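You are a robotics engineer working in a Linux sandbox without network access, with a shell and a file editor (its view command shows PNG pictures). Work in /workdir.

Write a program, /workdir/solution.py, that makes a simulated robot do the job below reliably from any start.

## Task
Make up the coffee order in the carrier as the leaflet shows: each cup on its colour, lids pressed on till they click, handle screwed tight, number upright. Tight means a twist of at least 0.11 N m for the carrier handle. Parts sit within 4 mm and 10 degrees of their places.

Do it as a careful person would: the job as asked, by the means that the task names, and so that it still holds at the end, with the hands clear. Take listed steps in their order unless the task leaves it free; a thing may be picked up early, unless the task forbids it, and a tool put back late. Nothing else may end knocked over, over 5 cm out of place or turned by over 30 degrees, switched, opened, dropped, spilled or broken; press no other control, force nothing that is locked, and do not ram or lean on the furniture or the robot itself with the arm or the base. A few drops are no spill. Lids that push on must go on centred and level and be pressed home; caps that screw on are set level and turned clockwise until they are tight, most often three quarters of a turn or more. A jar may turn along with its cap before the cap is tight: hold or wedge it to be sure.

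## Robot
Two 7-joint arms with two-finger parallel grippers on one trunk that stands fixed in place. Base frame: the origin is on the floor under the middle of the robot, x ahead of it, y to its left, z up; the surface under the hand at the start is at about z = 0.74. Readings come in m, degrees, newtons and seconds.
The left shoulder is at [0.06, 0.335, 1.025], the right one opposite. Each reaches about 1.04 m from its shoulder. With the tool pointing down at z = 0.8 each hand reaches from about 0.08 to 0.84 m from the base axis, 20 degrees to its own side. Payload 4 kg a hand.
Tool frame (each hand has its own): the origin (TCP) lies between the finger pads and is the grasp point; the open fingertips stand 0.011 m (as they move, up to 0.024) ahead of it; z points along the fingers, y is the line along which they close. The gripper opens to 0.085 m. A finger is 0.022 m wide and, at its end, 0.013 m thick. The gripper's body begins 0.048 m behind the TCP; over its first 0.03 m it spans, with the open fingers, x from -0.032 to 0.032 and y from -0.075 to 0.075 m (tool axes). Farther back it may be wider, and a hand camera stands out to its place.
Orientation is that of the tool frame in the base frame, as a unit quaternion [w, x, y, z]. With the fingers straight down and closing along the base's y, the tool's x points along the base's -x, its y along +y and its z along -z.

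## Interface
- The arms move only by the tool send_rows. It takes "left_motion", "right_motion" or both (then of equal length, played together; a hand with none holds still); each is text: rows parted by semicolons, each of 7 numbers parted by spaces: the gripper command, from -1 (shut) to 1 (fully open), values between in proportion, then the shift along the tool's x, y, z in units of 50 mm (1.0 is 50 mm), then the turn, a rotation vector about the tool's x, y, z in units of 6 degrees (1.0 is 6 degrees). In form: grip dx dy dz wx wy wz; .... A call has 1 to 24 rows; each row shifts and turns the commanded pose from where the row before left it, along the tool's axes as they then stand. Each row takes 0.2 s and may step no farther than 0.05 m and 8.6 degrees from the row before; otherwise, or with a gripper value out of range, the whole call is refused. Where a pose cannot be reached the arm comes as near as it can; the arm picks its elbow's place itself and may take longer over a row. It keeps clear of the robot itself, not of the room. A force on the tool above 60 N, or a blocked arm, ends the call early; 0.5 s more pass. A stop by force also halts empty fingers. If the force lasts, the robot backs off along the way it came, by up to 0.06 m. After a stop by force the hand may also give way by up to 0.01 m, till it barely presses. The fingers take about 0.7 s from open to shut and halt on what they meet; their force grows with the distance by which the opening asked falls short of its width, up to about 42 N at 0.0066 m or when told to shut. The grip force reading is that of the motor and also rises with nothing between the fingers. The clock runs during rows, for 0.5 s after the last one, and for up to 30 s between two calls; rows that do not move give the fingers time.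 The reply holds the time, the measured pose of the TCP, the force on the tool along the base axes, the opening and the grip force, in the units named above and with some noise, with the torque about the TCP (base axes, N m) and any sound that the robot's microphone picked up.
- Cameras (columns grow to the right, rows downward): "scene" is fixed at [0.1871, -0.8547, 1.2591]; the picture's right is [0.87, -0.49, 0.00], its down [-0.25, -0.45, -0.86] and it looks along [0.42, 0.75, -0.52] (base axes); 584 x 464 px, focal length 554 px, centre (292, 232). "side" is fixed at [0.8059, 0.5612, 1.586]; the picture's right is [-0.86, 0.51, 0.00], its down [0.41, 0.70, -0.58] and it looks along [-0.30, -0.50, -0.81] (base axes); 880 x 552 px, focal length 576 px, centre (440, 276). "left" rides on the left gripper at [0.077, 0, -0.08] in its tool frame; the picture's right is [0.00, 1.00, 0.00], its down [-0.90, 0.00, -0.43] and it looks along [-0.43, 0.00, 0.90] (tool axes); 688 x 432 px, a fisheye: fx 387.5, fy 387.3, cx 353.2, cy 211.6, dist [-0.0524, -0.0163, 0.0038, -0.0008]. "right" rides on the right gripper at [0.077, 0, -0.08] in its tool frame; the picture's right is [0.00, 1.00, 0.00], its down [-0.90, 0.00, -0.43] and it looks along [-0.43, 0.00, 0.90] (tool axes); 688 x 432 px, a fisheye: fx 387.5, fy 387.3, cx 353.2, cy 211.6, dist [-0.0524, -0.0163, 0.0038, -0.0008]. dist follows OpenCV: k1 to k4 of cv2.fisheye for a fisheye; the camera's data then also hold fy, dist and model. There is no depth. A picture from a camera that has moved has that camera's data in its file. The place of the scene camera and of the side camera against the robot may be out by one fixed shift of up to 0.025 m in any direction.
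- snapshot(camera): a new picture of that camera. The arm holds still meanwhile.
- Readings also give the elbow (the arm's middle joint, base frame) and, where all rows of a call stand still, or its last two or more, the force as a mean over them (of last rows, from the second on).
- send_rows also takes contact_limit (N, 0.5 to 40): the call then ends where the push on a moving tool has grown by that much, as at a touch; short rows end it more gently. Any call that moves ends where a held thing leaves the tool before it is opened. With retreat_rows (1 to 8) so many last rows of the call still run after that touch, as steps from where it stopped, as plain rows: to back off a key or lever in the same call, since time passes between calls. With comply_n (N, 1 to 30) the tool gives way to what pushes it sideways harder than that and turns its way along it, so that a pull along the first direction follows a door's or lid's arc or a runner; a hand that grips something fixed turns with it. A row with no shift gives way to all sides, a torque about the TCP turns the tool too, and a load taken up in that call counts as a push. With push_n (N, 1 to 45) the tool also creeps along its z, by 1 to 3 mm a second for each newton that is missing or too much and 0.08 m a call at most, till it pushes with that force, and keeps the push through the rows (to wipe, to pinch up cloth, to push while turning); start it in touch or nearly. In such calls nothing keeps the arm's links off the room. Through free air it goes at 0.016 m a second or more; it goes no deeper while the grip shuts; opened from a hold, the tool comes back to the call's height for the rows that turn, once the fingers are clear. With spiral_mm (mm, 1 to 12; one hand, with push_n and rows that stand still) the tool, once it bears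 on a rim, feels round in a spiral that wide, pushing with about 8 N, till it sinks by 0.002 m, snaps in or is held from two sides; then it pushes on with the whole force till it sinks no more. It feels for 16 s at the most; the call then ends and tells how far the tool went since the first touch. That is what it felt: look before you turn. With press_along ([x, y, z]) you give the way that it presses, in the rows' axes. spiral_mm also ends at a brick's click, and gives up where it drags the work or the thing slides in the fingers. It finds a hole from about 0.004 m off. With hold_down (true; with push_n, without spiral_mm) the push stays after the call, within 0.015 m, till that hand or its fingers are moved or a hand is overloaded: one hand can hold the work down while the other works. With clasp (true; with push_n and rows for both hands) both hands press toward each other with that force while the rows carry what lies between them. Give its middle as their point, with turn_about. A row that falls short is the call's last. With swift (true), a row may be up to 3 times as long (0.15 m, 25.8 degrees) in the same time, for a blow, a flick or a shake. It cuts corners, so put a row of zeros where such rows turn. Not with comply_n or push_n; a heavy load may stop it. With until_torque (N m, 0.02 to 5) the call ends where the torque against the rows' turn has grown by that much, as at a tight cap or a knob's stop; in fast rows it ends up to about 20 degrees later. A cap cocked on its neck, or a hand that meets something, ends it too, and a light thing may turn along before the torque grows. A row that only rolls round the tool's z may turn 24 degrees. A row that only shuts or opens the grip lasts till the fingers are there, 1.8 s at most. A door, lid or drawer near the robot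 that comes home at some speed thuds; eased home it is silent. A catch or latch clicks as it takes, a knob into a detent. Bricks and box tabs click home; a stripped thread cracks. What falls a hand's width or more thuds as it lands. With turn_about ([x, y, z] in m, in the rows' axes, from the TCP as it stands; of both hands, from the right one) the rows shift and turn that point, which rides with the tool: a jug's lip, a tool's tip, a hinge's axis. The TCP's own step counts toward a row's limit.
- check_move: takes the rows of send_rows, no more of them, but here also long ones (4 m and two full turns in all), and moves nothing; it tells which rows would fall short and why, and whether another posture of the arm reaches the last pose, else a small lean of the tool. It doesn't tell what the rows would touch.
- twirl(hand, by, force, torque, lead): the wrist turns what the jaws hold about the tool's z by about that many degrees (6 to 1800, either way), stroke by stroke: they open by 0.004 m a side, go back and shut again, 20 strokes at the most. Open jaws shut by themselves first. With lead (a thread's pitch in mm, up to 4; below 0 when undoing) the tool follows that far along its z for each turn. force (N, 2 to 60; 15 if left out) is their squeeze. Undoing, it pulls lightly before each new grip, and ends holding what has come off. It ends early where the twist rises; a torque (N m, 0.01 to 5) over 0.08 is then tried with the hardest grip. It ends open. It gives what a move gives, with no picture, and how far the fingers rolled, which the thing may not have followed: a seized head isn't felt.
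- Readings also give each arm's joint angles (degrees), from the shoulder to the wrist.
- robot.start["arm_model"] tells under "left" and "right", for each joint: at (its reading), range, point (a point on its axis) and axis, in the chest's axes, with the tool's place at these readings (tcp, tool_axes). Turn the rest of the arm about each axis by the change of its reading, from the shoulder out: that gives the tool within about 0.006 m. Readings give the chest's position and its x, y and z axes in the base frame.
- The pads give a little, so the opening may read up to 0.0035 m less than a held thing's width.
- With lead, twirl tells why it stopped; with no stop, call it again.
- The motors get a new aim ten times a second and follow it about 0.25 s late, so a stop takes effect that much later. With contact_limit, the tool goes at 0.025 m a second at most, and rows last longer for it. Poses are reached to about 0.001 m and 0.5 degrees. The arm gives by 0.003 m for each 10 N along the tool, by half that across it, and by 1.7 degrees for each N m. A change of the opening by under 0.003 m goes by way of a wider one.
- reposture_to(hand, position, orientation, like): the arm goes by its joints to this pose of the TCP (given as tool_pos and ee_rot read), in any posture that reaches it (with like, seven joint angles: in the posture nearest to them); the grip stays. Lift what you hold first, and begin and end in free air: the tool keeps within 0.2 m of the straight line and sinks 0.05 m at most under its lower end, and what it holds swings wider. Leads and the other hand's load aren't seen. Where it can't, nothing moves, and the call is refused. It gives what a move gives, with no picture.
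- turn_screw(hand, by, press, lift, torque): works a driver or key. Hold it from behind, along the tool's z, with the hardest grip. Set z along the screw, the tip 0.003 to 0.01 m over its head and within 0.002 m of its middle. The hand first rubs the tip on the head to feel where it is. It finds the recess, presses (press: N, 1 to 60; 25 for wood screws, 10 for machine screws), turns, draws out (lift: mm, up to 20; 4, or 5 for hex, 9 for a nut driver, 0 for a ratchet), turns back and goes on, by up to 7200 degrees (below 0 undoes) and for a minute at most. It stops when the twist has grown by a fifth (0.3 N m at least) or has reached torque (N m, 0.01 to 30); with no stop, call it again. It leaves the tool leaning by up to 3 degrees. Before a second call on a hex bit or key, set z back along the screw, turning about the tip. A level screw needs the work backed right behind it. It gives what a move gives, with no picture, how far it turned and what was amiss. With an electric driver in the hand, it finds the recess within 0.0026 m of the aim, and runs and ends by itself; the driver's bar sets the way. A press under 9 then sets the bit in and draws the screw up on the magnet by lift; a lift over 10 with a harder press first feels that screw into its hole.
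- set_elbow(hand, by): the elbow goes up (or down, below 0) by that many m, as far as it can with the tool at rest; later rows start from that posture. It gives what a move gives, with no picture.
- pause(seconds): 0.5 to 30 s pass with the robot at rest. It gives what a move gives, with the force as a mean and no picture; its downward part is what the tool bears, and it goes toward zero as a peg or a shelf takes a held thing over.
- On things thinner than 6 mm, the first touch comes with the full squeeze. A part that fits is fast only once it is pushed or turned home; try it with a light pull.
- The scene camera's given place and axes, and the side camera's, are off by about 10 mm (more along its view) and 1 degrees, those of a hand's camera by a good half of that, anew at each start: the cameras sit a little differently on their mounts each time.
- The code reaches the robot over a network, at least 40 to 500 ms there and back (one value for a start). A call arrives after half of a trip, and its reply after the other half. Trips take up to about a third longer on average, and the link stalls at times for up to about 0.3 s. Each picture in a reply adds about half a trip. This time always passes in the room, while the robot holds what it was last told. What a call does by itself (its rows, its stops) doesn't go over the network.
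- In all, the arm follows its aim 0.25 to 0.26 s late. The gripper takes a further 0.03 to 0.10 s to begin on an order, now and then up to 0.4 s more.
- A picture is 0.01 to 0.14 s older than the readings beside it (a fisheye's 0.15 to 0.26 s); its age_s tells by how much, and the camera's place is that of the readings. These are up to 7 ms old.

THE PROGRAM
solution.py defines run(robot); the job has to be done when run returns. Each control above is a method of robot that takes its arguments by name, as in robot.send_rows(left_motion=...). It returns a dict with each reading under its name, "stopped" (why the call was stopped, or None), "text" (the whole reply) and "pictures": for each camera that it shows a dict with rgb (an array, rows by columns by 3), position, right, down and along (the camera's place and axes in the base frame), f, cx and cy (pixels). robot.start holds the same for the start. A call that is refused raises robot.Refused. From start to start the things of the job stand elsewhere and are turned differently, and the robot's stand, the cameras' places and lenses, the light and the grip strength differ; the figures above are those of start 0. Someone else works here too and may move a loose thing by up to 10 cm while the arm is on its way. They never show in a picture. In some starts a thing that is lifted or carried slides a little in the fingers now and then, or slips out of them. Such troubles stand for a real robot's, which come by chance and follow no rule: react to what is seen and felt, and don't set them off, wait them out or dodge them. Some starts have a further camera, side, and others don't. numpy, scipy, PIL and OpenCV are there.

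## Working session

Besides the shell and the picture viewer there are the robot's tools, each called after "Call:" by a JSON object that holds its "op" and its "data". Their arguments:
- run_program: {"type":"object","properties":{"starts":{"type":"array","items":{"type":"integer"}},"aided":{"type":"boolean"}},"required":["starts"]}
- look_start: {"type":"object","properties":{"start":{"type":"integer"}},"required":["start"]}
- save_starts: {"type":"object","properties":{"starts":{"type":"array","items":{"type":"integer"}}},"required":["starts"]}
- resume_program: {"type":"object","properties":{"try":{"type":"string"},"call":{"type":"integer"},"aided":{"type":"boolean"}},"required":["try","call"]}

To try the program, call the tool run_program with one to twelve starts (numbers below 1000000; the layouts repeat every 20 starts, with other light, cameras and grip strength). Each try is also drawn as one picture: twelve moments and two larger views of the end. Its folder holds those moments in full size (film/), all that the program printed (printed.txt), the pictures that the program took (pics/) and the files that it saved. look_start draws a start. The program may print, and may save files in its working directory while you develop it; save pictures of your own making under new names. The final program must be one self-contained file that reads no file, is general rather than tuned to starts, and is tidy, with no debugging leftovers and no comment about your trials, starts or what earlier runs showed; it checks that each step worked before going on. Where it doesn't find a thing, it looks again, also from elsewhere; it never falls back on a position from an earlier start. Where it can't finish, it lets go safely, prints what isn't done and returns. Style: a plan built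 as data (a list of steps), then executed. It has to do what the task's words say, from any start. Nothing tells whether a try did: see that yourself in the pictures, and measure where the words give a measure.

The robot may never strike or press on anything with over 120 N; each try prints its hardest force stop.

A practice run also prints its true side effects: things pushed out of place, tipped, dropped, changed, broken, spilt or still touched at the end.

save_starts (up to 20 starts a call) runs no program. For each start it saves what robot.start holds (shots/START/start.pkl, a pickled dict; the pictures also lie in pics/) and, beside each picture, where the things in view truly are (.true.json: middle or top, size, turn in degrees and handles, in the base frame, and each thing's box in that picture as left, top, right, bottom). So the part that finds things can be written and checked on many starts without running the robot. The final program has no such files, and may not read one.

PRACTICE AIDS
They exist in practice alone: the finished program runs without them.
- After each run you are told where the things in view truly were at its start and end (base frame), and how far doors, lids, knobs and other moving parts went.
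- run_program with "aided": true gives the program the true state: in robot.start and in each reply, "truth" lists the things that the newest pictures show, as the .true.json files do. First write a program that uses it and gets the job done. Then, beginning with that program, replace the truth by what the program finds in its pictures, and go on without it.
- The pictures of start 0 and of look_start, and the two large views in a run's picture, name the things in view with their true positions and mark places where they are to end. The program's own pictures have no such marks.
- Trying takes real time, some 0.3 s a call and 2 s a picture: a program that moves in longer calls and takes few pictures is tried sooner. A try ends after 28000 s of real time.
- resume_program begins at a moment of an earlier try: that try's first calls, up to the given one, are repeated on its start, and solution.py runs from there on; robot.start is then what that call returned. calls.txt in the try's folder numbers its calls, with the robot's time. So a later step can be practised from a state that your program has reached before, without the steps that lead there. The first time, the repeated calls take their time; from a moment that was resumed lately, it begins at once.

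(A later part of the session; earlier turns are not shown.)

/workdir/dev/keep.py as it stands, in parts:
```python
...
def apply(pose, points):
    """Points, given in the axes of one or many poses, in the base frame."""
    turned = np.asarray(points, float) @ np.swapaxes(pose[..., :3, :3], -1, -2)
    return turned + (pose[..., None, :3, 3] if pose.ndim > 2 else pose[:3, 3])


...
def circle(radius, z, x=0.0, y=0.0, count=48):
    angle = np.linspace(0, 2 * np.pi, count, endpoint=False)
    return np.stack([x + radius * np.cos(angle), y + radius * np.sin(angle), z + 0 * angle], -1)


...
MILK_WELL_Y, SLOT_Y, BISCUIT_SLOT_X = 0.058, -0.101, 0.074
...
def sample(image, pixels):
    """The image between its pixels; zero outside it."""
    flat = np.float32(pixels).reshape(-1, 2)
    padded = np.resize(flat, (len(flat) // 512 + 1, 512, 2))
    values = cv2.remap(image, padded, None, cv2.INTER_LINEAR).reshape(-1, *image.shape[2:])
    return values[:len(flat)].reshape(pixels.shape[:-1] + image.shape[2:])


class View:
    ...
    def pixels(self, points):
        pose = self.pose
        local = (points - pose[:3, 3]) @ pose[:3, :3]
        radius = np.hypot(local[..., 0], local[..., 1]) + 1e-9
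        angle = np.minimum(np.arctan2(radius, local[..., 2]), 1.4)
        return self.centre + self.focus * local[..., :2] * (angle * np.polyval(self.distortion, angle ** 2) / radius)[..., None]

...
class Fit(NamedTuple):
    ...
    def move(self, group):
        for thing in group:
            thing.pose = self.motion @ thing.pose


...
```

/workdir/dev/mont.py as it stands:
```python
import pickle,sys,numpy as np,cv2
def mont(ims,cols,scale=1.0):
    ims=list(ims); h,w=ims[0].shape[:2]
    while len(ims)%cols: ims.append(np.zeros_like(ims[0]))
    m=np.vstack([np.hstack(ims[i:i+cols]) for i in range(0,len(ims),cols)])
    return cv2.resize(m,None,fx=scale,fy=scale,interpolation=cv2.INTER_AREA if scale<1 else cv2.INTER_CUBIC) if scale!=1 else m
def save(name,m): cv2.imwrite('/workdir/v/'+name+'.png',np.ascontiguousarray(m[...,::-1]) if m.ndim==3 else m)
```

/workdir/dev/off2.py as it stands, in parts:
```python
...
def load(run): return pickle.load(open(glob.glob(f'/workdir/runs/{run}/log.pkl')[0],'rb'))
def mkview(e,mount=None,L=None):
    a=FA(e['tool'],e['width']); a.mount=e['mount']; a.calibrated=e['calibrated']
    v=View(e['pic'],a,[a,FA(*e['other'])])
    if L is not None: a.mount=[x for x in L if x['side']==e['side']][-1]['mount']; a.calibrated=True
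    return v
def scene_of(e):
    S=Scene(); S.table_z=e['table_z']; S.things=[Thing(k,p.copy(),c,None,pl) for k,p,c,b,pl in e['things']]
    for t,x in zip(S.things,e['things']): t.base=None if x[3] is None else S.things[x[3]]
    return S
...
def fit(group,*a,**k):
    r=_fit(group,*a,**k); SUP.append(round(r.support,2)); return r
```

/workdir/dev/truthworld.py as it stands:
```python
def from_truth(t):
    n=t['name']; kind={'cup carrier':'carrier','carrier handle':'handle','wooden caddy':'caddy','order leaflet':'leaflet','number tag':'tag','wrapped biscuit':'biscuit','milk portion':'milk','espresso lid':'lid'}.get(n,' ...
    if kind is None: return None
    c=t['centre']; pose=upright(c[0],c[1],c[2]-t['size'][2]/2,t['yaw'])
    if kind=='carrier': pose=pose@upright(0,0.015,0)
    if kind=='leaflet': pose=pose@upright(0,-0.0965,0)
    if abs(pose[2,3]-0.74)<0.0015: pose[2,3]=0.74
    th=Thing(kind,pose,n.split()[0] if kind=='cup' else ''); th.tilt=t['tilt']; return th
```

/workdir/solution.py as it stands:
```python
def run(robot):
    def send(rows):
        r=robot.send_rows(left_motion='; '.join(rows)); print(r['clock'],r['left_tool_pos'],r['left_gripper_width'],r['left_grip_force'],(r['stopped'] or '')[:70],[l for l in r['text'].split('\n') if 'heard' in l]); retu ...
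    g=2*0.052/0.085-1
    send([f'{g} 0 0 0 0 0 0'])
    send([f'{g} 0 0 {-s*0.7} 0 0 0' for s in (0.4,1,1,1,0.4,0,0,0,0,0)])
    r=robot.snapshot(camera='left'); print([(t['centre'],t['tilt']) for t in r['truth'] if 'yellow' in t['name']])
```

Call:
{"op": "resume_program", "data": {"try": "012_start112", "call": 233, "aided": true}}

```text
start 112: the program ran to its end; ended at 442 s after 3 calls; force stops 0; side effects: something was spilt; picture: runs/013_start112/film.png
truly, at the start (base frame, m): cup carrier middle [0.448, 0.017, 0.754], turned -89.0 degrees; red espresso cup middle [0.424, 0.202, 0.771], turned 179.0 degrees; green espresso cup middle [0.438, 0.409, 0.771], turned 103.0 degrees; blue espresso cup middle [0.39, 0.285, 0.771], turned -100.0 degrees; yellow espresso cup middle [0.708, 0.381, 0.771], turned -88.0 degrees; milk portion middle [0.621, 0.259, 0.753], turned -169.0 degrees; wrapped biscuit middle [0.61, -0.317, 0.784], turned -91.0 degrees; milk portion middle [0.618, 0.169, 0.753], turned 56.0 degrees; wrapped biscuit middle [0.609, -0.382, 0.784], turned -91.0 degrees; number tag middle [0.611, -0.245, 0.784], turned -91.0 degrees; espresso lid middle [0.377, -0.194, 0.748], turned -19.0 degrees; espresso lid middle [0.419, -0.4, 0.748], turned -153.0 degrees; espresso lid middle [0.626, -0.076, 0.748], turned -68.0 degrees; espresso lid middle [0.493, -0.277, 0.748], turned -20.0 degrees; carrier handle middle [0.713, -0.363, 0.797], turned -55.0 degrees; wooden caddy middle [0.61, -0.287, 0.755], turned -91.0 degrees
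truly, at the end (base frame, m): cup carrier middle [0.453, 0.022, 0.754], turned -89.0 degrees; red espresso cup middle [0.424, 0.202, 0.771], turned 179.0 degrees; green espresso cup middle [0.513, -0.051, 0.776], turned 44.0 degrees; blue espresso cup middle [0.39, 0.285, 0.771], turned -100.0 degrees; yellow espresso cup middle [0.724, 0.386, 0.771], turned -110.0 degrees; milk portion middle [0.525, 0.024, 0.758], turned 162.0 degrees; wrapped biscuit middle [0.61, -0.317, 0.784], turned -91.0 degrees; milk portion middle [0.41, 0.022, 0.758], turned 17.0 degrees; wrapped biscuit middle [0.609, -0.382, 0.784], turned -91.0 degrees; number tag middle [0.611, -0.245, 0.784], turned -91.0 degrees; espresso lid middle [0.377, -0.194, 0.748], turned -19.0 degrees; espresso lid middle [0.419, -0.4, 0.748], turned -153.0 degrees; espresso lid middle [0.626, -0.076, 0.748], turned -68.0 degrees; espresso lid middle [0.493, -0.277, 0.748], turned -20.0 degrees; carrier handle middle [0.468, 0.022, 0.809], turned -14.0 degrees; wooden caddy middle [0.61, -0.287, 0.755], turned -91.0 degrees
439.0 [0.7087, 0.3814, 0.8035] 0.0607 23.7  []
441.3 [0.7089, 0.3816, 0.9371] 0.0549 0.0 stopped in row 8 (left hand): the held thing left the tool; the comman []
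[([0.724, 0.386, 0.771], 0)]
```

```bash
cd /workdir; cp dev/keep.py solution.py; cat > dev/t4.py <<'EOF'
from off2 import *
ims=[]
for run,ns in (('012_start0',(9,13,21,34)),('012_start112',(9,13,21,34))):
    L=load(run)
    for n in ns:
        e=L[n]; V=mkview(e,L=L); S=scene_of(L[17]); c=S.carrier
        fit([c],[V],S.things,(0.003,0.003,0.001,0,0,1)).move([c])
        rows=[]
        for z in (0.027,0.025):
            xs,ys=np.meshgrid(np.arange(-0.1,0.1,0.0003),np.arange(-0.116,-0.086,0.0003))
            im=np.uint8(sample(V.rgb,V.pixels(apply(c.pose,np.dstack([xs,ys,z+0*xs])))))
            P=lambda x,y:(int(round((x+0.1)/0.0003)),int(round((y+0.116)/0.0003)))
            for x,l,d in ([(s*0.074,0.037,0.0186) for s in (-1,1)] if z==0.027 else [(0,0.058,0.0114)]):
                for sx in (-1,1):
                    for sy in (-1,1): cv2.circle(im,P(x+sx*l/2,SLOT_Y+sy*d/2),1,(255,0,255),-1)
            rows.append(im)
        rows[0][:,200:466]=rows[1][:,200:466]; ims.append(rows[0])
save('t4',mont(ims,1,2))
EOF
python dev/t4.py
```

```text
(no output)
```

View /workdir/v/t4.png

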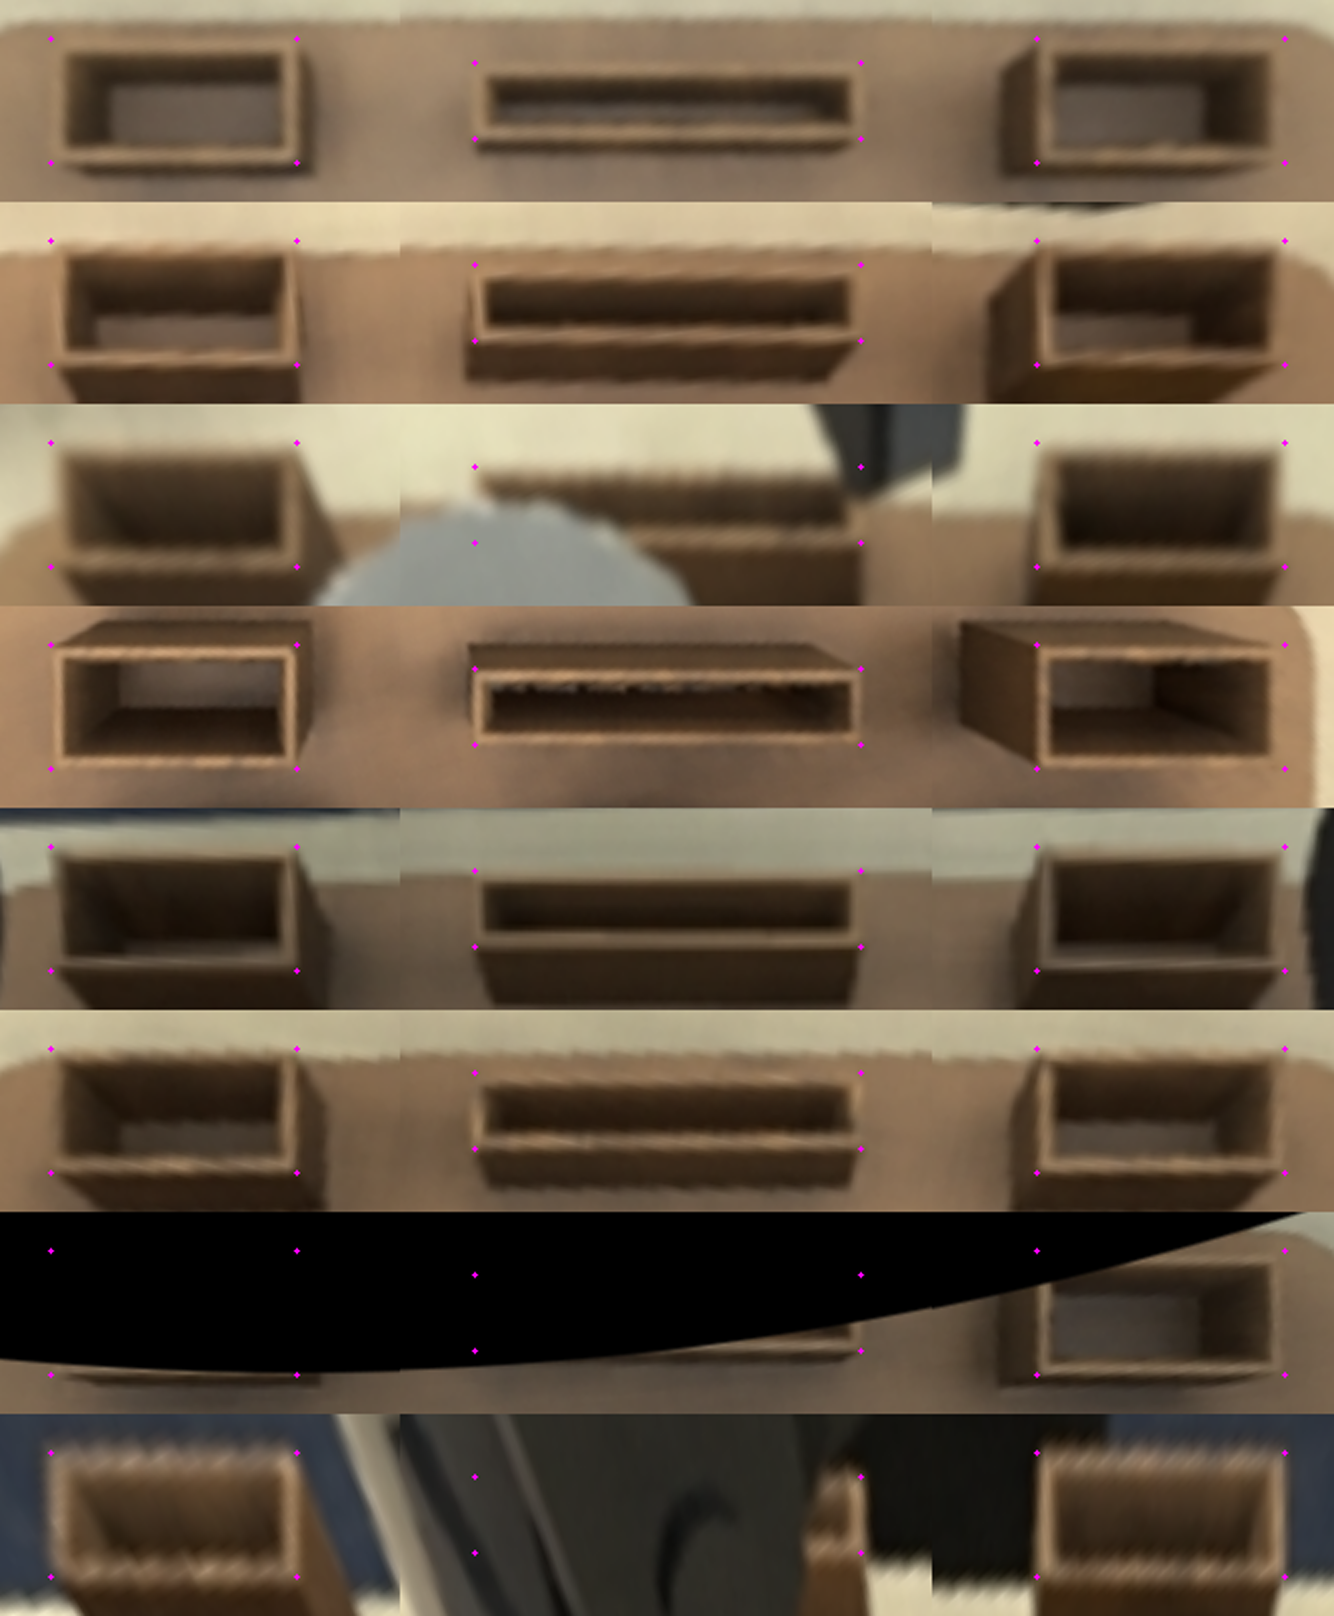

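```bash
cd /workdir; cat build.sh; wc -l src/*.py; cat src/a_head.py src/b_things.py
```

```text
#!/bin/bash
cd /workdir
python - "$1" <<'PY'
import sys
parts=[open(f'src/{n}.py').read().strip('\n') for n in ('a_head','b_things','c_see','d_arm','e_grip','f_scene','g_job')]
text='\n\n\n'.join(parts)+'\n'
open('final.py','w').write(text)
open('solution.py','w').write(text+(open('dev/hook.py').read() if sys.argv[1]=='dev' else ''))
PY
python -m pyflakes final.py 2>/dev/null; python -c "import ast;ast.parse(open('solution.py').read())"; wc -l solution.py
  109 src/a_head.py
  160 src/b_things.py
  333 src/c_see.py
  221 src/d_arm.py
  101 src/e_grip.py
  158 src/f_scene.py
  435 src/g_job.py
 1517 total
"""Make up the coffee order in the carrier, in the order of the leaflet.

The hand cameras survey the table and are calibrated on the carrier's coloured rings. Each part
is then looked at, gripped, looked at again in the fingers, lowered by touch and checked.
Lengths are in metres and angles in degrees. A pose is a 4 x 4 matrix in the base frame, and a
thing's origin is the middle of its foot.
"""
from dataclasses import dataclass, replace
from functools import cached_property
from itertools import islice, permutations
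from typing import NamedTuple

import cv2
import numpy as np
from scipy.spatial import ConvexHull
from scipy.spatial.transform import Rotation


class Trouble(Exception):
    """A step did not go as it should."""


# ---------------------------------------------------------------- poses

def frame(position=(0, 0, 0), turn=(0, 0, 0)):
    """The pose with this position and rotation vector."""
    pose = np.eye(4)
    pose[:3, :3] = Rotation.from_rotvec(turn, degrees=True).as_matrix()
    pose[:3, 3] = position
    return pose


def upright(x, y, z, yaw=0.0):
    return frame((x, y, z), (0, 0, yaw))


def inverse(pose):
    return np.linalg.inv(pose)


def apply(pose, points):
    """Points, given in the axes of one or many poses, in the base frame."""
    turned = np.asarray(points, float) @ np.swapaxes(pose[..., :3, :3], -1, -2)
    return turned + (pose[..., None, :3, 3] if pose.ndim > 2 else pose[:3, 3])


def shifted(pose, by):
    moved = pose.copy()
    moved[..., :3, 3] += by
    return moved


def at_height(pose, z):
    moved = pose.copy()
    moved[..., 2, 3] = z
    return moved


def turn_between(a, b):
    """The rotation vector that takes pose a to pose b, in the axes of a."""
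    return Rotation.from_matrix(a[:3, :3].T @ b[:3, :3]).as_rotvec(degrees=True)


def gap(a, b):
    return float(np.linalg.norm(a[:3, 3] - b[:3, 3]))


def wrap(angle):
    return (angle + 180.0) % 360.0 - 180.0


def unit(vectors):
    return vectors / (np.linalg.norm(vectors, axis=-1, keepdims=True) + 1e-12)


def yaw_of(pose):
    return float(np.degrees(np.arctan2(pose[1, 0], pose[0, 0])))


def tilt_of(pose):
    return float(np.degrees(np.arccos(np.clip(pose[2, 2], -1, 1))))


def tool_pose(position, heading, pitch=0.0):
    """Fingers down, the camera's side towards the heading, the tips pitched towards that side."""
    heading, pitch = np.broadcast_arrays(np.radians(heading), np.radians(pitch))
    ch, sh, cp, sp = np.cos(heading), np.sin(heading), np.cos(pitch), np.sin(pitch)
    pose = np.zeros(heading.shape + (4, 4))
    pose[..., :3, 0] = np.stack([ch * cp, sh * cp, sp], -1)
    pose[..., :3, 1] = np.stack([sh, -ch, 0 * ch], -1)
    pose[..., :3, 2] = np.stack([ch * sp, sh * sp, -cp], -1)
    pose[..., :3, 3] = position
    pose[..., 3, 3] = 1
    return pose


def heading_of(pose):
    return np.degrees(np.arctan2(pose[..., 0, 1], -pose[..., 1, 1]))


def pitch_of(pose):
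    return np.degrees(np.arctan2(pose[..., 2, 0], -pose[..., 2, 2]))


def levelled(pose):
    """The nearest tool pose whose fingers close along a level line."""
    return tool_pose(pose[..., :3, 3], heading_of(pose), pitch_of(pose))


# ---------------------------------------------------------------- the things and the hand

def circle(radius, z, x=0.0, y=0.0, count=48):
    angle = np.linspace(0, 2 * np.pi, count, endpoint=False)
    return np.stack([x + radius * np.cos(angle), y + radius * np.sin(angle), z + 0 * angle], -1)


def cone(r0, r1, z0, z1, x=0.0, y=0.0):
    return np.vstack([circle(r0, z0, x, y), circle(r1, z1, x, y)])


def block(xs, ys, zs, spacing=1.0):
    """Points on the faces of a box with these ranges."""
    ticks = [np.linspace(lo, hi, int(np.ceil(abs(hi - lo) / spacing)) + 1) for lo, hi in (xs, ys, zs)]
    grid = np.stack(np.meshgrid(*ticks, indexing="ij"), -1)
    outside = np.ones(grid.shape[:3], bool)
    outside[1:-1, 1:-1, 1:-1] = False
    return grid[outside]


def brick(length, depth, z0, z1, x=0.0, y=0.0):
    return block((x - length / 2, x + length / 2), (y - depth / 2, y + depth / 2), (z0, z1))


TABLE_Z = 0.74
WELLS = {"red": (-0.074, 0.044), "green": (0.074, 0.044), "blue": (-0.074, -0.044), "yellow": (0.074, -0.044)}
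RING_RADIUS, RING_Z, FLOOR_Z = 0.0302, 0.029, 0.005
MILK_WELL_Y, SLOT_Y, BISCUIT_SLOT_X = 0.058, -0.101, 0.074
PIN_TOP, THREAD_START, THREAD_END, LID_SEAT = 0.027, 0.017, 0.011, 0.057
CADDY_SLOTS = (("tag", -0.042), ("biscuit", 0.030), ("biscuit", 0.095))
CADDY_FLOOR = 0.014

# Each kind of thing as a list of convex pieces.
SHAPES = {
    "cup": [cone(0.022, 0.0298, 0, 0.06), cone(0.031, 0.031, 0.0605, 0.0615)],
    "lid": [cone(0.0335, 0.0335, 0, 0.0053), cone(0.0255, 0.0255, 0.0053, 0.016)],
    "milk": [cone(0.0135, 0.0163, 0, 0.025), cone(0.018, 0.018, 0.0253, 0.026)],
    "handle": [cone(0.0112, 0.0112, 0, 0.0195), cone(0.0065, 0.0065, 0.0195, 0.0985),
               np.vstack([cone(0.019, 0.019, 0.0985, 0.1116), circle(0.0162, 0.115)])],
    "biscuit": [np.vstack([brick(0.0274, 0.0078, 0.001, 0.059), brick(0.0254, 0.0098, 0.001, 0.059),
                           brick(0.0254, 0.0078, 0, 0.06)])],
    "tag": [brick(0.0496, 0.003, 0, 0.06)],
    "carrier": [brick(0.236, 0.206, 0, FLOOR_Z, y=-0.015), cone(0.0045, 0.0045, 0, PIN_TOP),
                brick(0.058, 0.0114, 0, 0.025, y=SLOT_Y)]
    + [cone(0.032, 0.032, 0, RING_Z, x, y) for x, y in WELLS.values()]
    + [cone(0.0195, 0.0195, 0, 0.017, y=s * MILK_WELL_Y) for s in (-1, 1)]
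    + [brick(0.037, 0.0186, 0, 0.027, s * BISCUIT_SLOT_X, SLOT_Y) for s in (-1, 1)],
    "caddy": [brick(0.26, 0.06, 0, CADDY_FLOOR), cone(0.005, 0.005, 0, 0.03, x=-0.105)]
    + [brick(0.058 if kind == "tag" else 0.037, 0.0114 if kind == "tag" else 0.0186, 0, 0.033, x)
       for kind, x in CADDY_SLOTS],
    "leaflet": [np.vstack([brick(0.42, 0.193, 0, 0.002, y=0.0965), brick(0.42, 0.004, 0.262, 0.265, y=0.169)])],
}
FACES = {kind: [np.unique(ConvexHull(piece[::3] if len(piece) > 48 else piece).equations.round(6), axis=0)
                for piece in pieces] for kind, pieces in SHAPES.items()}
BOUNDS = {kind: ((points.min(0) + points.max(0)) / 2, np.linalg.norm(np.ptp(points, axis=0)) / 2)
          for kind, points in ((kind, np.vstack(pieces)) for kind, pieces in SHAPES.items())}

# What shows of each kind in a picture: the outlines of these pieces, and these lines on it.
OUTLINES = dict(SHAPES, carrier=SHAPES["carrier"][:1], caddy=SHAPES["caddy"][:1])
LINES = {
    "carrier": [circle(RING_RADIUS + s * 0.0018, RING_Z, x, y) for x, y in WELLS.values() for s in (-1, 1)],
    "cup": [circle(0.0287, 0.062)],
    "milk": [circle(radius, 0.026) for radius in (0.0135, 0.0152, 0.018)],
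    "handle": [circle(0.0162, 0.115)],
    "tag": [brick(0.0496, 0.003, 0.06, 0.06)],
}
ROUND = ("cup", "lid", "milk", "handle")


@dataclass(eq=False)
class Thing:
    kind: str
    pose: np.ndarray
    colour: str = ""
    base: "Thing" = None    # the carrier or the caddy, if it stands in one
    placed: bool = False

    @property
    def name(self):
        return f"{self.colour} {self.kind}".strip()

    @property
    def middle(self):
        return apply(self.pose, BOUNDS[self.kind][0])

    def pieces(self):
        return [apply(self.pose, piece) for piece in SHAPES[self.kind]]


FULL_OPENING = 0.085
CAMERA_PLACE, CAMERA_PITCH = np.array([0.077, 0.0, -0.08]), 25.5


def tip_depth(opening):
    """How far the fingertips stand ahead of the TCP."""
    return float(np.sqrt(0.0575 ** 2 - (opening / 2 - 0.0057) ** 2)) - 0.033


def hand_pieces(opening, spacing=1.0):
    """The hand as convex pieces in the tool frame; the first two are the fingers."""
    tip, y = tip_depth(opening), opening / 2
    one_side = [
        block((-0.011, 0.011), (y, y + 0.013), (tip - 0.042, tip), spacing / 2),
        block((-0.014, 0.014), (y, y + 0.031), (tip - 0.058, tip - 0.040), spacing),
        np.vstack([block((-0.0195, 0.0195), (at - 0.008, at + 0.008), (z, z), spacing) for at, z in
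                   np.linspace((y + 0.008, tip - 0.042), (0.016, -0.078), 5)]),
        block((-0.014, 0.014), (0.056, 0.075), (-0.092, -0.033), spacing)]
    return [piece * (1, side, 1) for piece in one_side for side in (1, -1)] + [
        block((-0.022, 0.022), (-0.06, 0.06), (-0.1, -0.048), spacing),
        block((-0.038, 0.038), (-0.038, 0.038), (-0.2, -0.1), spacing * 1.5),
        block((-0.057, -0.034), (-0.018, 0.018), (-0.128, -0.083), spacing),
        block((0.036, 0.098), (-0.017, 0.017), (-0.125, -0.081), spacing),
        block((0.03, 0.082), (-0.048, 0.048), (-0.17, -0.135), spacing * 1.5),
        block((-0.048, 0.048), (-0.048, 0.048), (-0.36, -0.2), spacing * 3)]


class Relief:
    """The height of everything that stands on the table, for judging clearances."""
    CELL, CORNER, SIZE = 0.002, np.array([0.0, -0.9]), (900, 640)
    MARGINS = (0.002, 0.004, 0.008, 0.012, 0.018, 0.026)

    def __init__(self, things, table_z):
        self.table_z = table_z
        self.heights = np.zeros(self.SIZE, np.float32)
        self.grown = {0: self.heights}
        for thing in things:
            for piece, faces in zip(thing.pieces(), FACES[thing.kind]):
                outline = (piece[:, :2] - self.CORNER) / self.CELL
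                covered = cv2.fillConvexPoly(np.zeros(self.SIZE, np.uint8), cv2.convexHull(np.int32(outline * 16)), 1, shift=4)
                cells = cv2.findNonZero(covered)
                if cells is None:
                    continue
                columns, rows = cells[:, 0].T
                roof = faces @ inverse(thing.pose)
                roof = roof[roof[:, 2] > 0.2]
                below = (cells[:, 0] * self.CELL + self.CORNER) @ roof[:, :2].T + roof[:, 3] - 0.001 * (1 - roof[:, 2])
                self.heights[rows, columns] = np.maximum(self.heights[rows, columns], (-below / roof[:, 2]).min(1))

    def under(self, points, margin=0):
        """The greatest height within the margin around each point."""
        if margin not in self.grown:
            across = 2 * round(margin / self.CELL) + 1
            disc = cv2.getStructuringElement(cv2.MORPH_ELLIPSE, (across, across))
            self.grown[margin] = cv2.dilate(self.heights, disc)
        cell = ((points[..., :2] - self.CORNER) / self.CELL + 0.5).astype(np.int32)
        return self.grown[margin][cell[..., 1].clip(0, self.SIZE[0] - 1), cell[..., 0].clip(0, self.SIZE[1] - 1)]

    def room(self, poses, opening):
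        """For each tool pose, the margin by which the hand can come straight down to it."""
        pieces = hand_pieces(opening, 0.012)
        points = apply(poses, np.vstack(pieces))
        headroom = np.where(np.arange(points.shape[1]) < 2 * len(pieces[0]), 0.0, 0.6)
        room = np.full(len(poses), -1.0)
        free = np.flatnonzero((points[..., 2] > self.table_z + 0.001 + 0.015 * headroom).all(1))
        for margin in self.MARGINS:
            free = free[(points[free, :, 2] > self.under(points[free], margin) + margin * headroom).all(1)]
            room[free] = margin
        return room
```

```bash
cd /workdir; cat src/c_see.py
```

```text
# ---------------------------------------------------------------- pictures

CONTRAST = np.float32([[0.33, 1.0, 0.6], [0.33, -1.0, 0.6], [0.33, 0.0, -1.2]])     # brightness and two hues
FAINT_EDGE = 2.0
SHADE = np.float32([[0, 1, 0], [1, -1, -1], [0, 0, 1]])     # logs of green, red by green and blue by green
TABLE_TINT = (0.04, -0.2)
TABLE, WHITE, BLACK, BROWN, COFFEE, ORANGE, RED, GREEN, BLUE, YELLOW = (1 << i for i in range(10))
COLOURS = {"red": RED, "green": GREEN, "blue": BLUE, "yellow": YELLOW}

# Each paint against the table: its lightness and the range of that, its tint and the range of that.
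PAINTS = (
    (TABLE, -0.03, 0.2, (0.0, 0.0), 0.03), (WHITE, -0.05, 0.35, (-0.04, 0.14), 0.05), (WHITE, 0.05, 0.2, (-0.15, 0.3), 0.08),
    (BLACK, -1.2, 0.3, (-0.06, 0.19), 0.07), (BROWN, -0.5, 0.3, (0.18, -0.11), 0.06), (COFFEE, -1.5, 0.35, (0.2, -0.05), 0.12),
    (ORANGE, -0.5, 0.4, (0.43, -0.42), 0.13), (RED, -1.1, 0.5, (0.78, 0.04), 0.16), (GREEN, -0.75, 0.4, (-0.44, -0.18), 0.14),
    (BLUE, -0.95, 0.45, (-0.34, 0.55), 0.12), (YELLOW, -0.4, 0.4, (0.16, -0.75), 0.17))


def sample(image, pixels):
    """The image between its pixels; zero outside it."""
    flat = np.float32(pixels).reshape(-1, 2)
    padded = np.resize(flat, (len(flat) // 512 + 1, 512, 2))
    values = cv2.remap(image, padded, None, cv2.INTER_LINEAR).reshape(-1, *image.shape[2:])
    return values[:len(flat)].reshape(pixels.shape[:-1] + image.shape[2:])


class View:
    """A picture of a hand camera, with what is needed to look things up in it."""

    def __init__(self, picture, arm, arms):
        self.arm = arm
        self.rgb = np.float32(picture["rgb"])
        axes = np.transpose([picture["right"], picture["down"], picture["along"]])
        self.stated = frame(picture["position"], Rotation.from_matrix(axes).as_rotvec(degrees=True))
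        self.focus, self.centre = np.array([picture["f"], picture["fy"]]), np.array([picture["cx"], picture["cy"]])
        self.distortion = [*picture["dist"][::-1], 1.0]
        self.clear = self.free_of_hands(arms)
        contrast = cv2.GaussianBlur(self.rgb, (0, 0), 0.9) @ CONTRAST
        self.slope = np.dstack(np.gradient(contrast, axis=(1, 0)))
        dx, dy = self.slope[..., :3], self.slope[..., 3:]
        self.grain = np.dstack([(dx * dx - dy * dy).sum(-1), 2 * (dx * dy).sum(-1)]) \
            / ((self.slope ** 2).sum(-1, keepdims=True) + FAINT_EDGE ** 2 * 4)

    @property
    def pose(self):
        return self.stated @ self.arm.mount

    @property
    def eye(self):
        return self.pose[:3, 3]

    def pixels(self, points):
        pose = self.pose
        local = (points - pose[:3, 3]) @ pose[:3, :3]
        radius = np.hypot(local[..., 0], local[..., 1]) + 1e-9
        angle = np.minimum(np.arctan2(radius, local[..., 2]), 1.4)
        return self.centre + self.focus * local[..., :2] * (angle * np.polyval(self.distortion, angle ** 2) / radius)[..., None]

    @cached_property
    def paints(self):
        """For each pixel, the flag of its paint; none where a hand is in the way."""
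        shade = np.log(cv2.GaussianBlur(self.rgb, (0, 0), 1.0) + 4) @ SHADE
        bright = shade[(self.clear > 0) & (shade[..., 0] > 4.4)][::7]
        beige = bright[(np.abs(bright[:, 1:] - TABLE_TINT) < (0.1, 0.09)).all(1)]
        if len(beige) < 50:
            return np.zeros(self.clear.shape, np.uint16)
        shade -= np.median(beige, 0)
        distances = [((shade[..., 0] - light) / light_range) ** 2 + ((shade[..., 1:] - tint) ** 2).sum(-1) / tint_range ** 2
                     + 2 * np.log(light_range * tint_range ** 2) for _, light, light_range, tint, tint_range in PAINTS]
        return np.uint16([paint for paint, *_ in PAINTS])[np.argmin(distances, 0)] * (self.clear > 0)

    def paint_at(self, points):
        columns, rows = np.moveaxis(np.int32(self.pixels(points) + 0.5), -1, 0)
        return self.paints[rows.clip(0, self.paints.shape[0] - 1), columns.clip(0, self.paints.shape[1] - 1)]

    def free_of_hands(self, arms):
        clear = np.zeros(self.rgb.shape[:2], np.uint8)
        cv2.circle(clear, np.int32(self.centre).tolist(), int(0.95 * self.focus[0]), 1, -1)
        for arm in arms:
            for piece in hand_pieces(arm.width, 0.008):
                points = apply(arm.pose, piece)
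                points = points[unit(points - self.eye) @ self.pose[:3, 2] > 0.35]
                if len(points) > 2 and np.linalg.norm(points - self.eye, axis=1).min() > 0.05:
                    cv2.fillConvexPoly(clear, cv2.convexHull(np.int32(self.pixels(points))), 0)
        across = 9 if self.arm.calibrated else 41
        disc = cv2.getStructuringElement(cv2.MORPH_ELLIPSE, (across, across))
        return np.float32(cv2.erode(clear, disc) & np.pad(np.ones(np.subtract(clear.shape, 8), np.uint8), 4))


def entry(eye, points, thing, margin):
    """The share of the way to each point at which the sight line enters the grown thing; inf if it misses."""
    shares = np.full(len(points), np.inf)
    local = apply(inverse(thing.pose), np.vstack([eye, points]))
    middle, radius = BOUNDS[thing.kind]
    if (np.linalg.norm(np.cross(unit(local[1:] - local[0]), middle - local[0]), axis=1) < radius + margin).any():
        for faces in FACES[thing.kind]:
            outside = local @ faces[:, :3].T + faces[:, 3] - margin
            closing = outside[:1] - outside[1:]
            share = outside[:1] / np.where(closing == 0, 1e-12, closing)
            enters, leaves = np.where(closing >= 0, share, 0).max(1), np.where(closing < 0, share, np.inf).min(1)
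            shares = np.where(enters < leaves, np.minimum(shares, enters), shares)
    return shares


def hidden(eye, points, things):
    """Whether any of the things stands in front of each point."""
    near = 1 - 0.006 / np.linalg.norm(points - eye, axis=1)
    return np.any([near < 0] + [entry(eye, points, thing, 0.002) < near for thing in things], 0)


# ---------------------------------------------------------------- fitting things to their edges

class Edges(NamedTuple):
    """Points on the edges of things that a view shows."""
    view: View
    points: np.ndarray      # in the base frame, before the things are moved
    normals: np.ndarray     # across each edge in the picture
    found: np.ndarray = None


def contour(piece, eye, spacing):
    """Evenly spaced points round a convex piece as it is seen from the eye, and their tangents."""
    towards = unit(piece.mean(0) - eye)
    flat = (piece - eye) / ((piece - eye) @ towards).clip(0.01)[:, None] @ np.linalg.svd(towards[None])[2][1:].T
    loop = piece[cv2.convexHull(np.float32(flat), returnPoints=False)[:, 0]]
    sides = np.roll(loop, -1, 0) - loop
    ends = np.cumsum(np.linalg.norm(sides, axis=1))
    along = np.arange(0, ends[-1], spacing)
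    i = np.searchsorted(ends, along)
    return loop[i] + sides[i] - unit(sides[i]) * (ends[i] - along)[:, None], unit(sides[i])


def edges_of(group, motion, view, others):
    """The edges that the view would show of the group after this motion."""
    eye, kept = apply(inverse(motion), view.eye), []
    for thing in group:
        spacing = 5 * np.linalg.norm(eye - thing.middle) / view.focus[0]
        for pieces, reach in ((OUTLINES[thing.kind], np.inf), (LINES.get(thing.kind), 1.0)):
            if pieces:
                points, tangents = map(np.vstack, zip(*(contour(apply(thing.pose, piece), eye, spacing) for piece in pieces)))
                shown = sample(view.clear, view.pixels(apply(motion, points))) > 0.5
                shown[shown] = entry(eye, points[shown], thing, -0.0003) >= reach
                shown[shown] = ~hidden(eye, points[shown], [other for other in group if other is not thing])
                shown[shown] = ~hidden(view.eye, apply(motion, points[shown]), others)
                kept.append((points[shown], tangents[shown]))
    points, tangents = map(np.vstack, zip(*kept))
    ahead = view.pixels(apply(motion, points + 1e-4 * tangents)) - view.pixels(apply(motion, points))
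    return Edges(view, points, unit(ahead)[:, ::-1] * (1, -1))


def traced(edges, motion, within):
    """The edges with the nearest step in colour across each, where there is one within so many pixels."""
    offsets = np.arange(-within - 0.25, within + 0.26, 0.25)
    pixels, normals = edges.view.pixels(apply(motion, edges.points)), edges.normals[:, None]
    across = pixels[:, None] + offsets[:, None] * normals
    slope = sum(sample(edges.view.slope, across + aside * normals[..., ::-1] * (1, -1)) for aside in (-1.5, 0, 1.5)) / 3
    steep = np.linalg.norm(slope[..., :3] * normals[..., :1] + slope[..., 3:] * normals[..., 1:], axis=-1)
    along = np.linalg.norm(slope[..., :3] * normals[..., 1:] - slope[..., 3:] * normals[..., :1], axis=-1)
    inner = steep[:, 1:-1]
    peaks = (inner > steep[:, :-2]) & (inner >= steep[:, 2:]) & (inner > np.maximum(FAINT_EDGE, 1.6 * along[:, 1:-1]))
    best = (peaks * np.sqrt(inner) * np.exp(-(offsets[1:-1] / within) ** 2)).argmax(1)
    kept = peaks.any(1)
    return Edges(edges.view, edges.points[kept], edges.normals[kept], across[np.arange(len(best)), best + 1][kept])


def misses(matched, motion):
    """By how many pixels each traced edge lies off the moved things."""
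    return np.concatenate([((view.pixels(apply(motion, points)) - found) * normals).sum(1)
                           for view, points, normals, found in matched])


def adjusted(errors, values, scale=0.6):
    """Parameters, each in units of its own uncertainty, that make the pixel errors small."""
    for _ in range(6):
        now = errors(values)
        slopes = np.array([errors(values + step) - now for step in np.eye(len(values)) / 1000]) * 1000
        weighted = slopes / (1 + (now / scale) ** 2) / 4
        values = values - np.linalg.solve(weighted @ slopes.T + np.eye(len(values)), weighted @ now + values)
    return values


class Fit(NamedTuple):
    support: float      # the share of the edges that the pictures bear out
    motion: np.ndarray

    def move(self, group):
        for thing in group:
            thing.pose = self.motion @ thing.pose


def fit(group, views, others, freedom, axes=None, tries=3):
    """The motion that lays the group on its edges. It may shift and turn by about the freedom, in these axes."""
    axes = frame(group[0].middle) if axes is None else axes
    basis = np.diag(freedom)[np.flatnonzero(freedom)]
    others = [other for other in others if other not in group]
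    chance = np.random.default_rng(0)

    def motion(values):
        return axes @ frame(*np.split(values @ basis, 2)) @ inverse(axes)

    def seen(values):
        return [edges for edges in (edges_of(group, motion(values), view, others) for view in views) if len(edges.points)]

    def scattered(values, spread, count):
        """Values round these, in the order of how well they lay the edges along the grain of the pictures."""
        trials = np.vstack([0 * values, spread * chance.normal(size=(count, len(basis)))])
        scores = -0.004 * ((values + trials) ** 2).sum(1)
        every, nudged = seen(values), np.array([motion(values + step) for step in np.eye(len(basis) + 1)[:, 1:] / 100])
        for view, points, normals, _ in every:
            points, normals = (array[::1 + len(array) // 120] for array in (points, normals))
            pixels = view.pixels(apply(nudged, points))
            moves = (pixels[1:] - pixels[0]) * 100
            blur = np.clip(0.12 * spread * np.abs((moves * normals).sum(-1)).mean(1).sum(), 0.5, 3)
            grain = sample(cv2.GaussianBlur(view.grain, (0, 0), blur), pixels[0] + np.tensordot(trials, moves, 1))
            wanted = np.stack([normals[:, 0] ** 2 - normals[:, 1] ** 2, 2 * normals.prod(1)], 1)
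            scores += (grain * wanted).sum((1, 2)) / max(len(points), 30) / len(every)
        return values + trials[np.argsort(-scores)]

    def refined(values):
        for spread in (0.35, 0.12):
            values = scattered(values, spread, 300)[0]
        for within in (3.0, 2.0):
            every = seen(values)
            if not every:
                return -1.0, Fit(0.0, np.eye(4))
            matched = [traced(edges, motion(values), within) for edges in every]
            values = adjusted(lambda v: misses(matched, motion(v)), values)
        support = np.exp(-misses(matched, motion(values)) ** 2 / 3).sum() / (sum(len(edges.points) for edges in every) + 8)
        return support - 0.004 * values @ values, Fit(float(support), motion(values))

    starts = []
    for values in scattered(np.zeros(len(basis)), 1.0, 400 * len(basis))[:100]:
        if len(starts) < tries and all(np.linalg.norm(values - start) > 0.7 for start in starts):
            starts.append(values)
    return max(map(refined, starts), key=lambda result: result[0])[1]


def calibrate(arm, views, carrier, others):
    """Set the camera's place on its mount from views of the carrier; gives the carrier's fit."""
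    motions = [fit([carrier], [view], others, (0.008, 0.008, 0.012, 0, 0, 2)).motion for view in views]
    axes, values = frame(carrier.middle), np.zeros(10)

    def adopt(values):
        arm.mount = frame((0.006, 0.006, 0.012) * values[:3], 0.7 * values[3:6])
        return axes @ upright(*(0.02, 0.02, 0.01, 5) * values[6:]) @ inverse(axes)

    for within, scale in ((3.0, 8.0), (3.0, 2.0), (2.0, 0.6), (2.0, 0.6)):
        every = [edges_of([carrier], motion, view, others) for view, motion in zip(views, motions)]
        matched = [traced(edges, motion, within) for edges, motion in zip(every, motions)]
        values = adjusted(lambda v: misses(matched, adopt(v)), values, scale)
        motions = [adopt(values)] * len(views)
    return Fit(float((np.abs(misses(matched, motions[0])) < 1.2).sum() / sum(len(edges.points) for edges in every)), motions[0])


# ---------------------------------------------------------------- searching by paint

COATS = {"lid": BLACK, "milk": WHITE, "handle": WHITE, "tag": WHITE, "biscuit": ORANGE, "caddy": BROWN,
         "carrier": BROWN, "cup": WHITE | BLACK | COFFEE}


def pivot_of(thing):
    """The middle of the thing's bulkiest piece."""
    return max(thing.pieces(), key=lambda piece: ConvexHull(piece).volume).mean(0)


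def signature(group):
    """Sets of points on top of the group and round it, each with the paints that it should show."""
    base, pivot, chance = group[0], pivot_of(group[0]), np.random.default_rng(0)
    if base.kind == "leaflet":
        foot, lean = np.linspace((-0.2, 0, 0), (0.2, 0, 0), 21), np.array([0, 0.63, 1])
        side = np.linspace(0.01 * lean, 0.08 * lean, 4)
        sets = [(np.vstack([0.02 * lean, foot + 0.008 * lean, side + foot[0], side + foot[-1]]), WHITE),
                (foot - (0, 0.012, 0), ~WHITE), (side + (-0.23, -0.02, 0), ~WHITE), (side + (0.23, -0.02, 0), ~WHITE)]
        return [(apply(base.pose, points), paints) for points, paints in sets]
    above, reach = pivot + (0, 0, 50), 2 * BOUNDS[base.kind][1]
    plan = pivot + np.vstack([(0, 0), chance.uniform(-reach, reach, (6000, 2))]) @ np.eye(2, 3)
    tops = np.array([entry(above, plan, thing, -0.001) for thing in group])
    on = np.isfinite(tops.min(0))
    points = above + tops.min(0)[on, None] * (plan[on] - above)
    paints = np.array([COATS[thing.kind] for thing in group])[tops.argmin(0)[on]]
    if base.kind == "carrier":
        local = apply(inverse(base.pose), points)
        for colour, well in WELLS.items():
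            off = np.where(paints == BROWN, np.linalg.norm(local[:, :2] - well, axis=1), 1)
            points[off < 0.013, 2] -= 0.016
            paints = np.where(off < 0.013, COLOURS[colour], np.where(off < 0.036, 0, paints))
    wide = entry(above, plan, base, 0.013)
    beside = np.isfinite(wide) & ~np.isfinite(entry(above, plan, base, 0.007))
    around = above + wide[beside, None] * (plan[beside] - above)
    around[:, 2] = np.median(points[:, 2]) if len(group) == 1 and base.kind in ROUND and tilt_of(base.pose) < 20 else pivot[2]
    return [(points[paints == paint][:24], paint) for paint in dict.fromkeys(paints.tolist()) if paint] + [
        (around[:24], TABLE if COATS[base.kind] == BROWN else TABLE | BROWN)]


def showing(views, points, paints):
    """For each row of points, the share of them that show one of these paints."""
    seen = np.array([view.paint_at(points) for view in views])
    return ((seen & np.uint16(paints & 0xFFFF)) > 0).sum((0, -1)) / ((seen > 0).sum((0, -1)) + 0.3 * points.shape[-2])


def candidates(group, views, area, yaws):
    """Motions that bring the group to places in the area where the paints suggest it, best first."""
    sets = signature(group)
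    pivot = sets[0][0][0] * (1, 1, 0)
    stride = max(0.005, BOUNDS[group[0].kind][1] / 20)
    places = np.stack(np.meshgrid(*(np.arange(*span, stride) for span in area), [0]), -1).reshape(-1, 3)
    places = places[showing(views, places[:, None] + sets[0][0][:1] - pivot, sets[0][1]) > 0.3]
    likeness, least = np.ones((len(yaws), len(places))), 0.06 / len(sets)
    for row, yaw in zip(likeness, yaws):
        for points, paints in sets:
            alive = row > least
            row[alive] *= showing(views, places[alive, None] + apply(upright(0, 0, 0, yaw), points - pivot), paints)
    best = likeness.max(0)
    while best.max(initial=0) > least:
        i = best.argmax()
        yield float(best[i]) ** (2 / len(sets)), upright(*places[i], yaws[likeness[:, i].argmax()]) @ frame(-pivot)
        best[np.linalg.norm(places - places[i], axis=1) < 0.018] = 0


def presence(thing, view, others):
    """The share of the thing's top that shows its paint; 1 if too little of it is in view to doubt it."""
    points, paints = signature([thing])[0]
    seen = view.paint_at(points)
    seen = seen[(seen > 0) & ~hidden(view.eye, points, [other for other in others if other is not thing])]
    return float(((seen & paints) > 0).mean()) if len(seen) > 0.8 * len(points) else 1.0


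def colour_votes(cup, views):
    """How much of each colour the views show on the cup's wall."""
    wall = apply(cup.pose, np.vstack([circle(0.0222 + 0.13 * z, z, count=24) for z in (0.01, 0.02, 0.03, 0.04)]))
    seen = np.concatenate([view.paint_at(wall[entry(view.eye, wall, cup, 0.0) > 1]) for view in views])
    return [int((seen == paint).sum()) for paint in COLOURS.values()]
```

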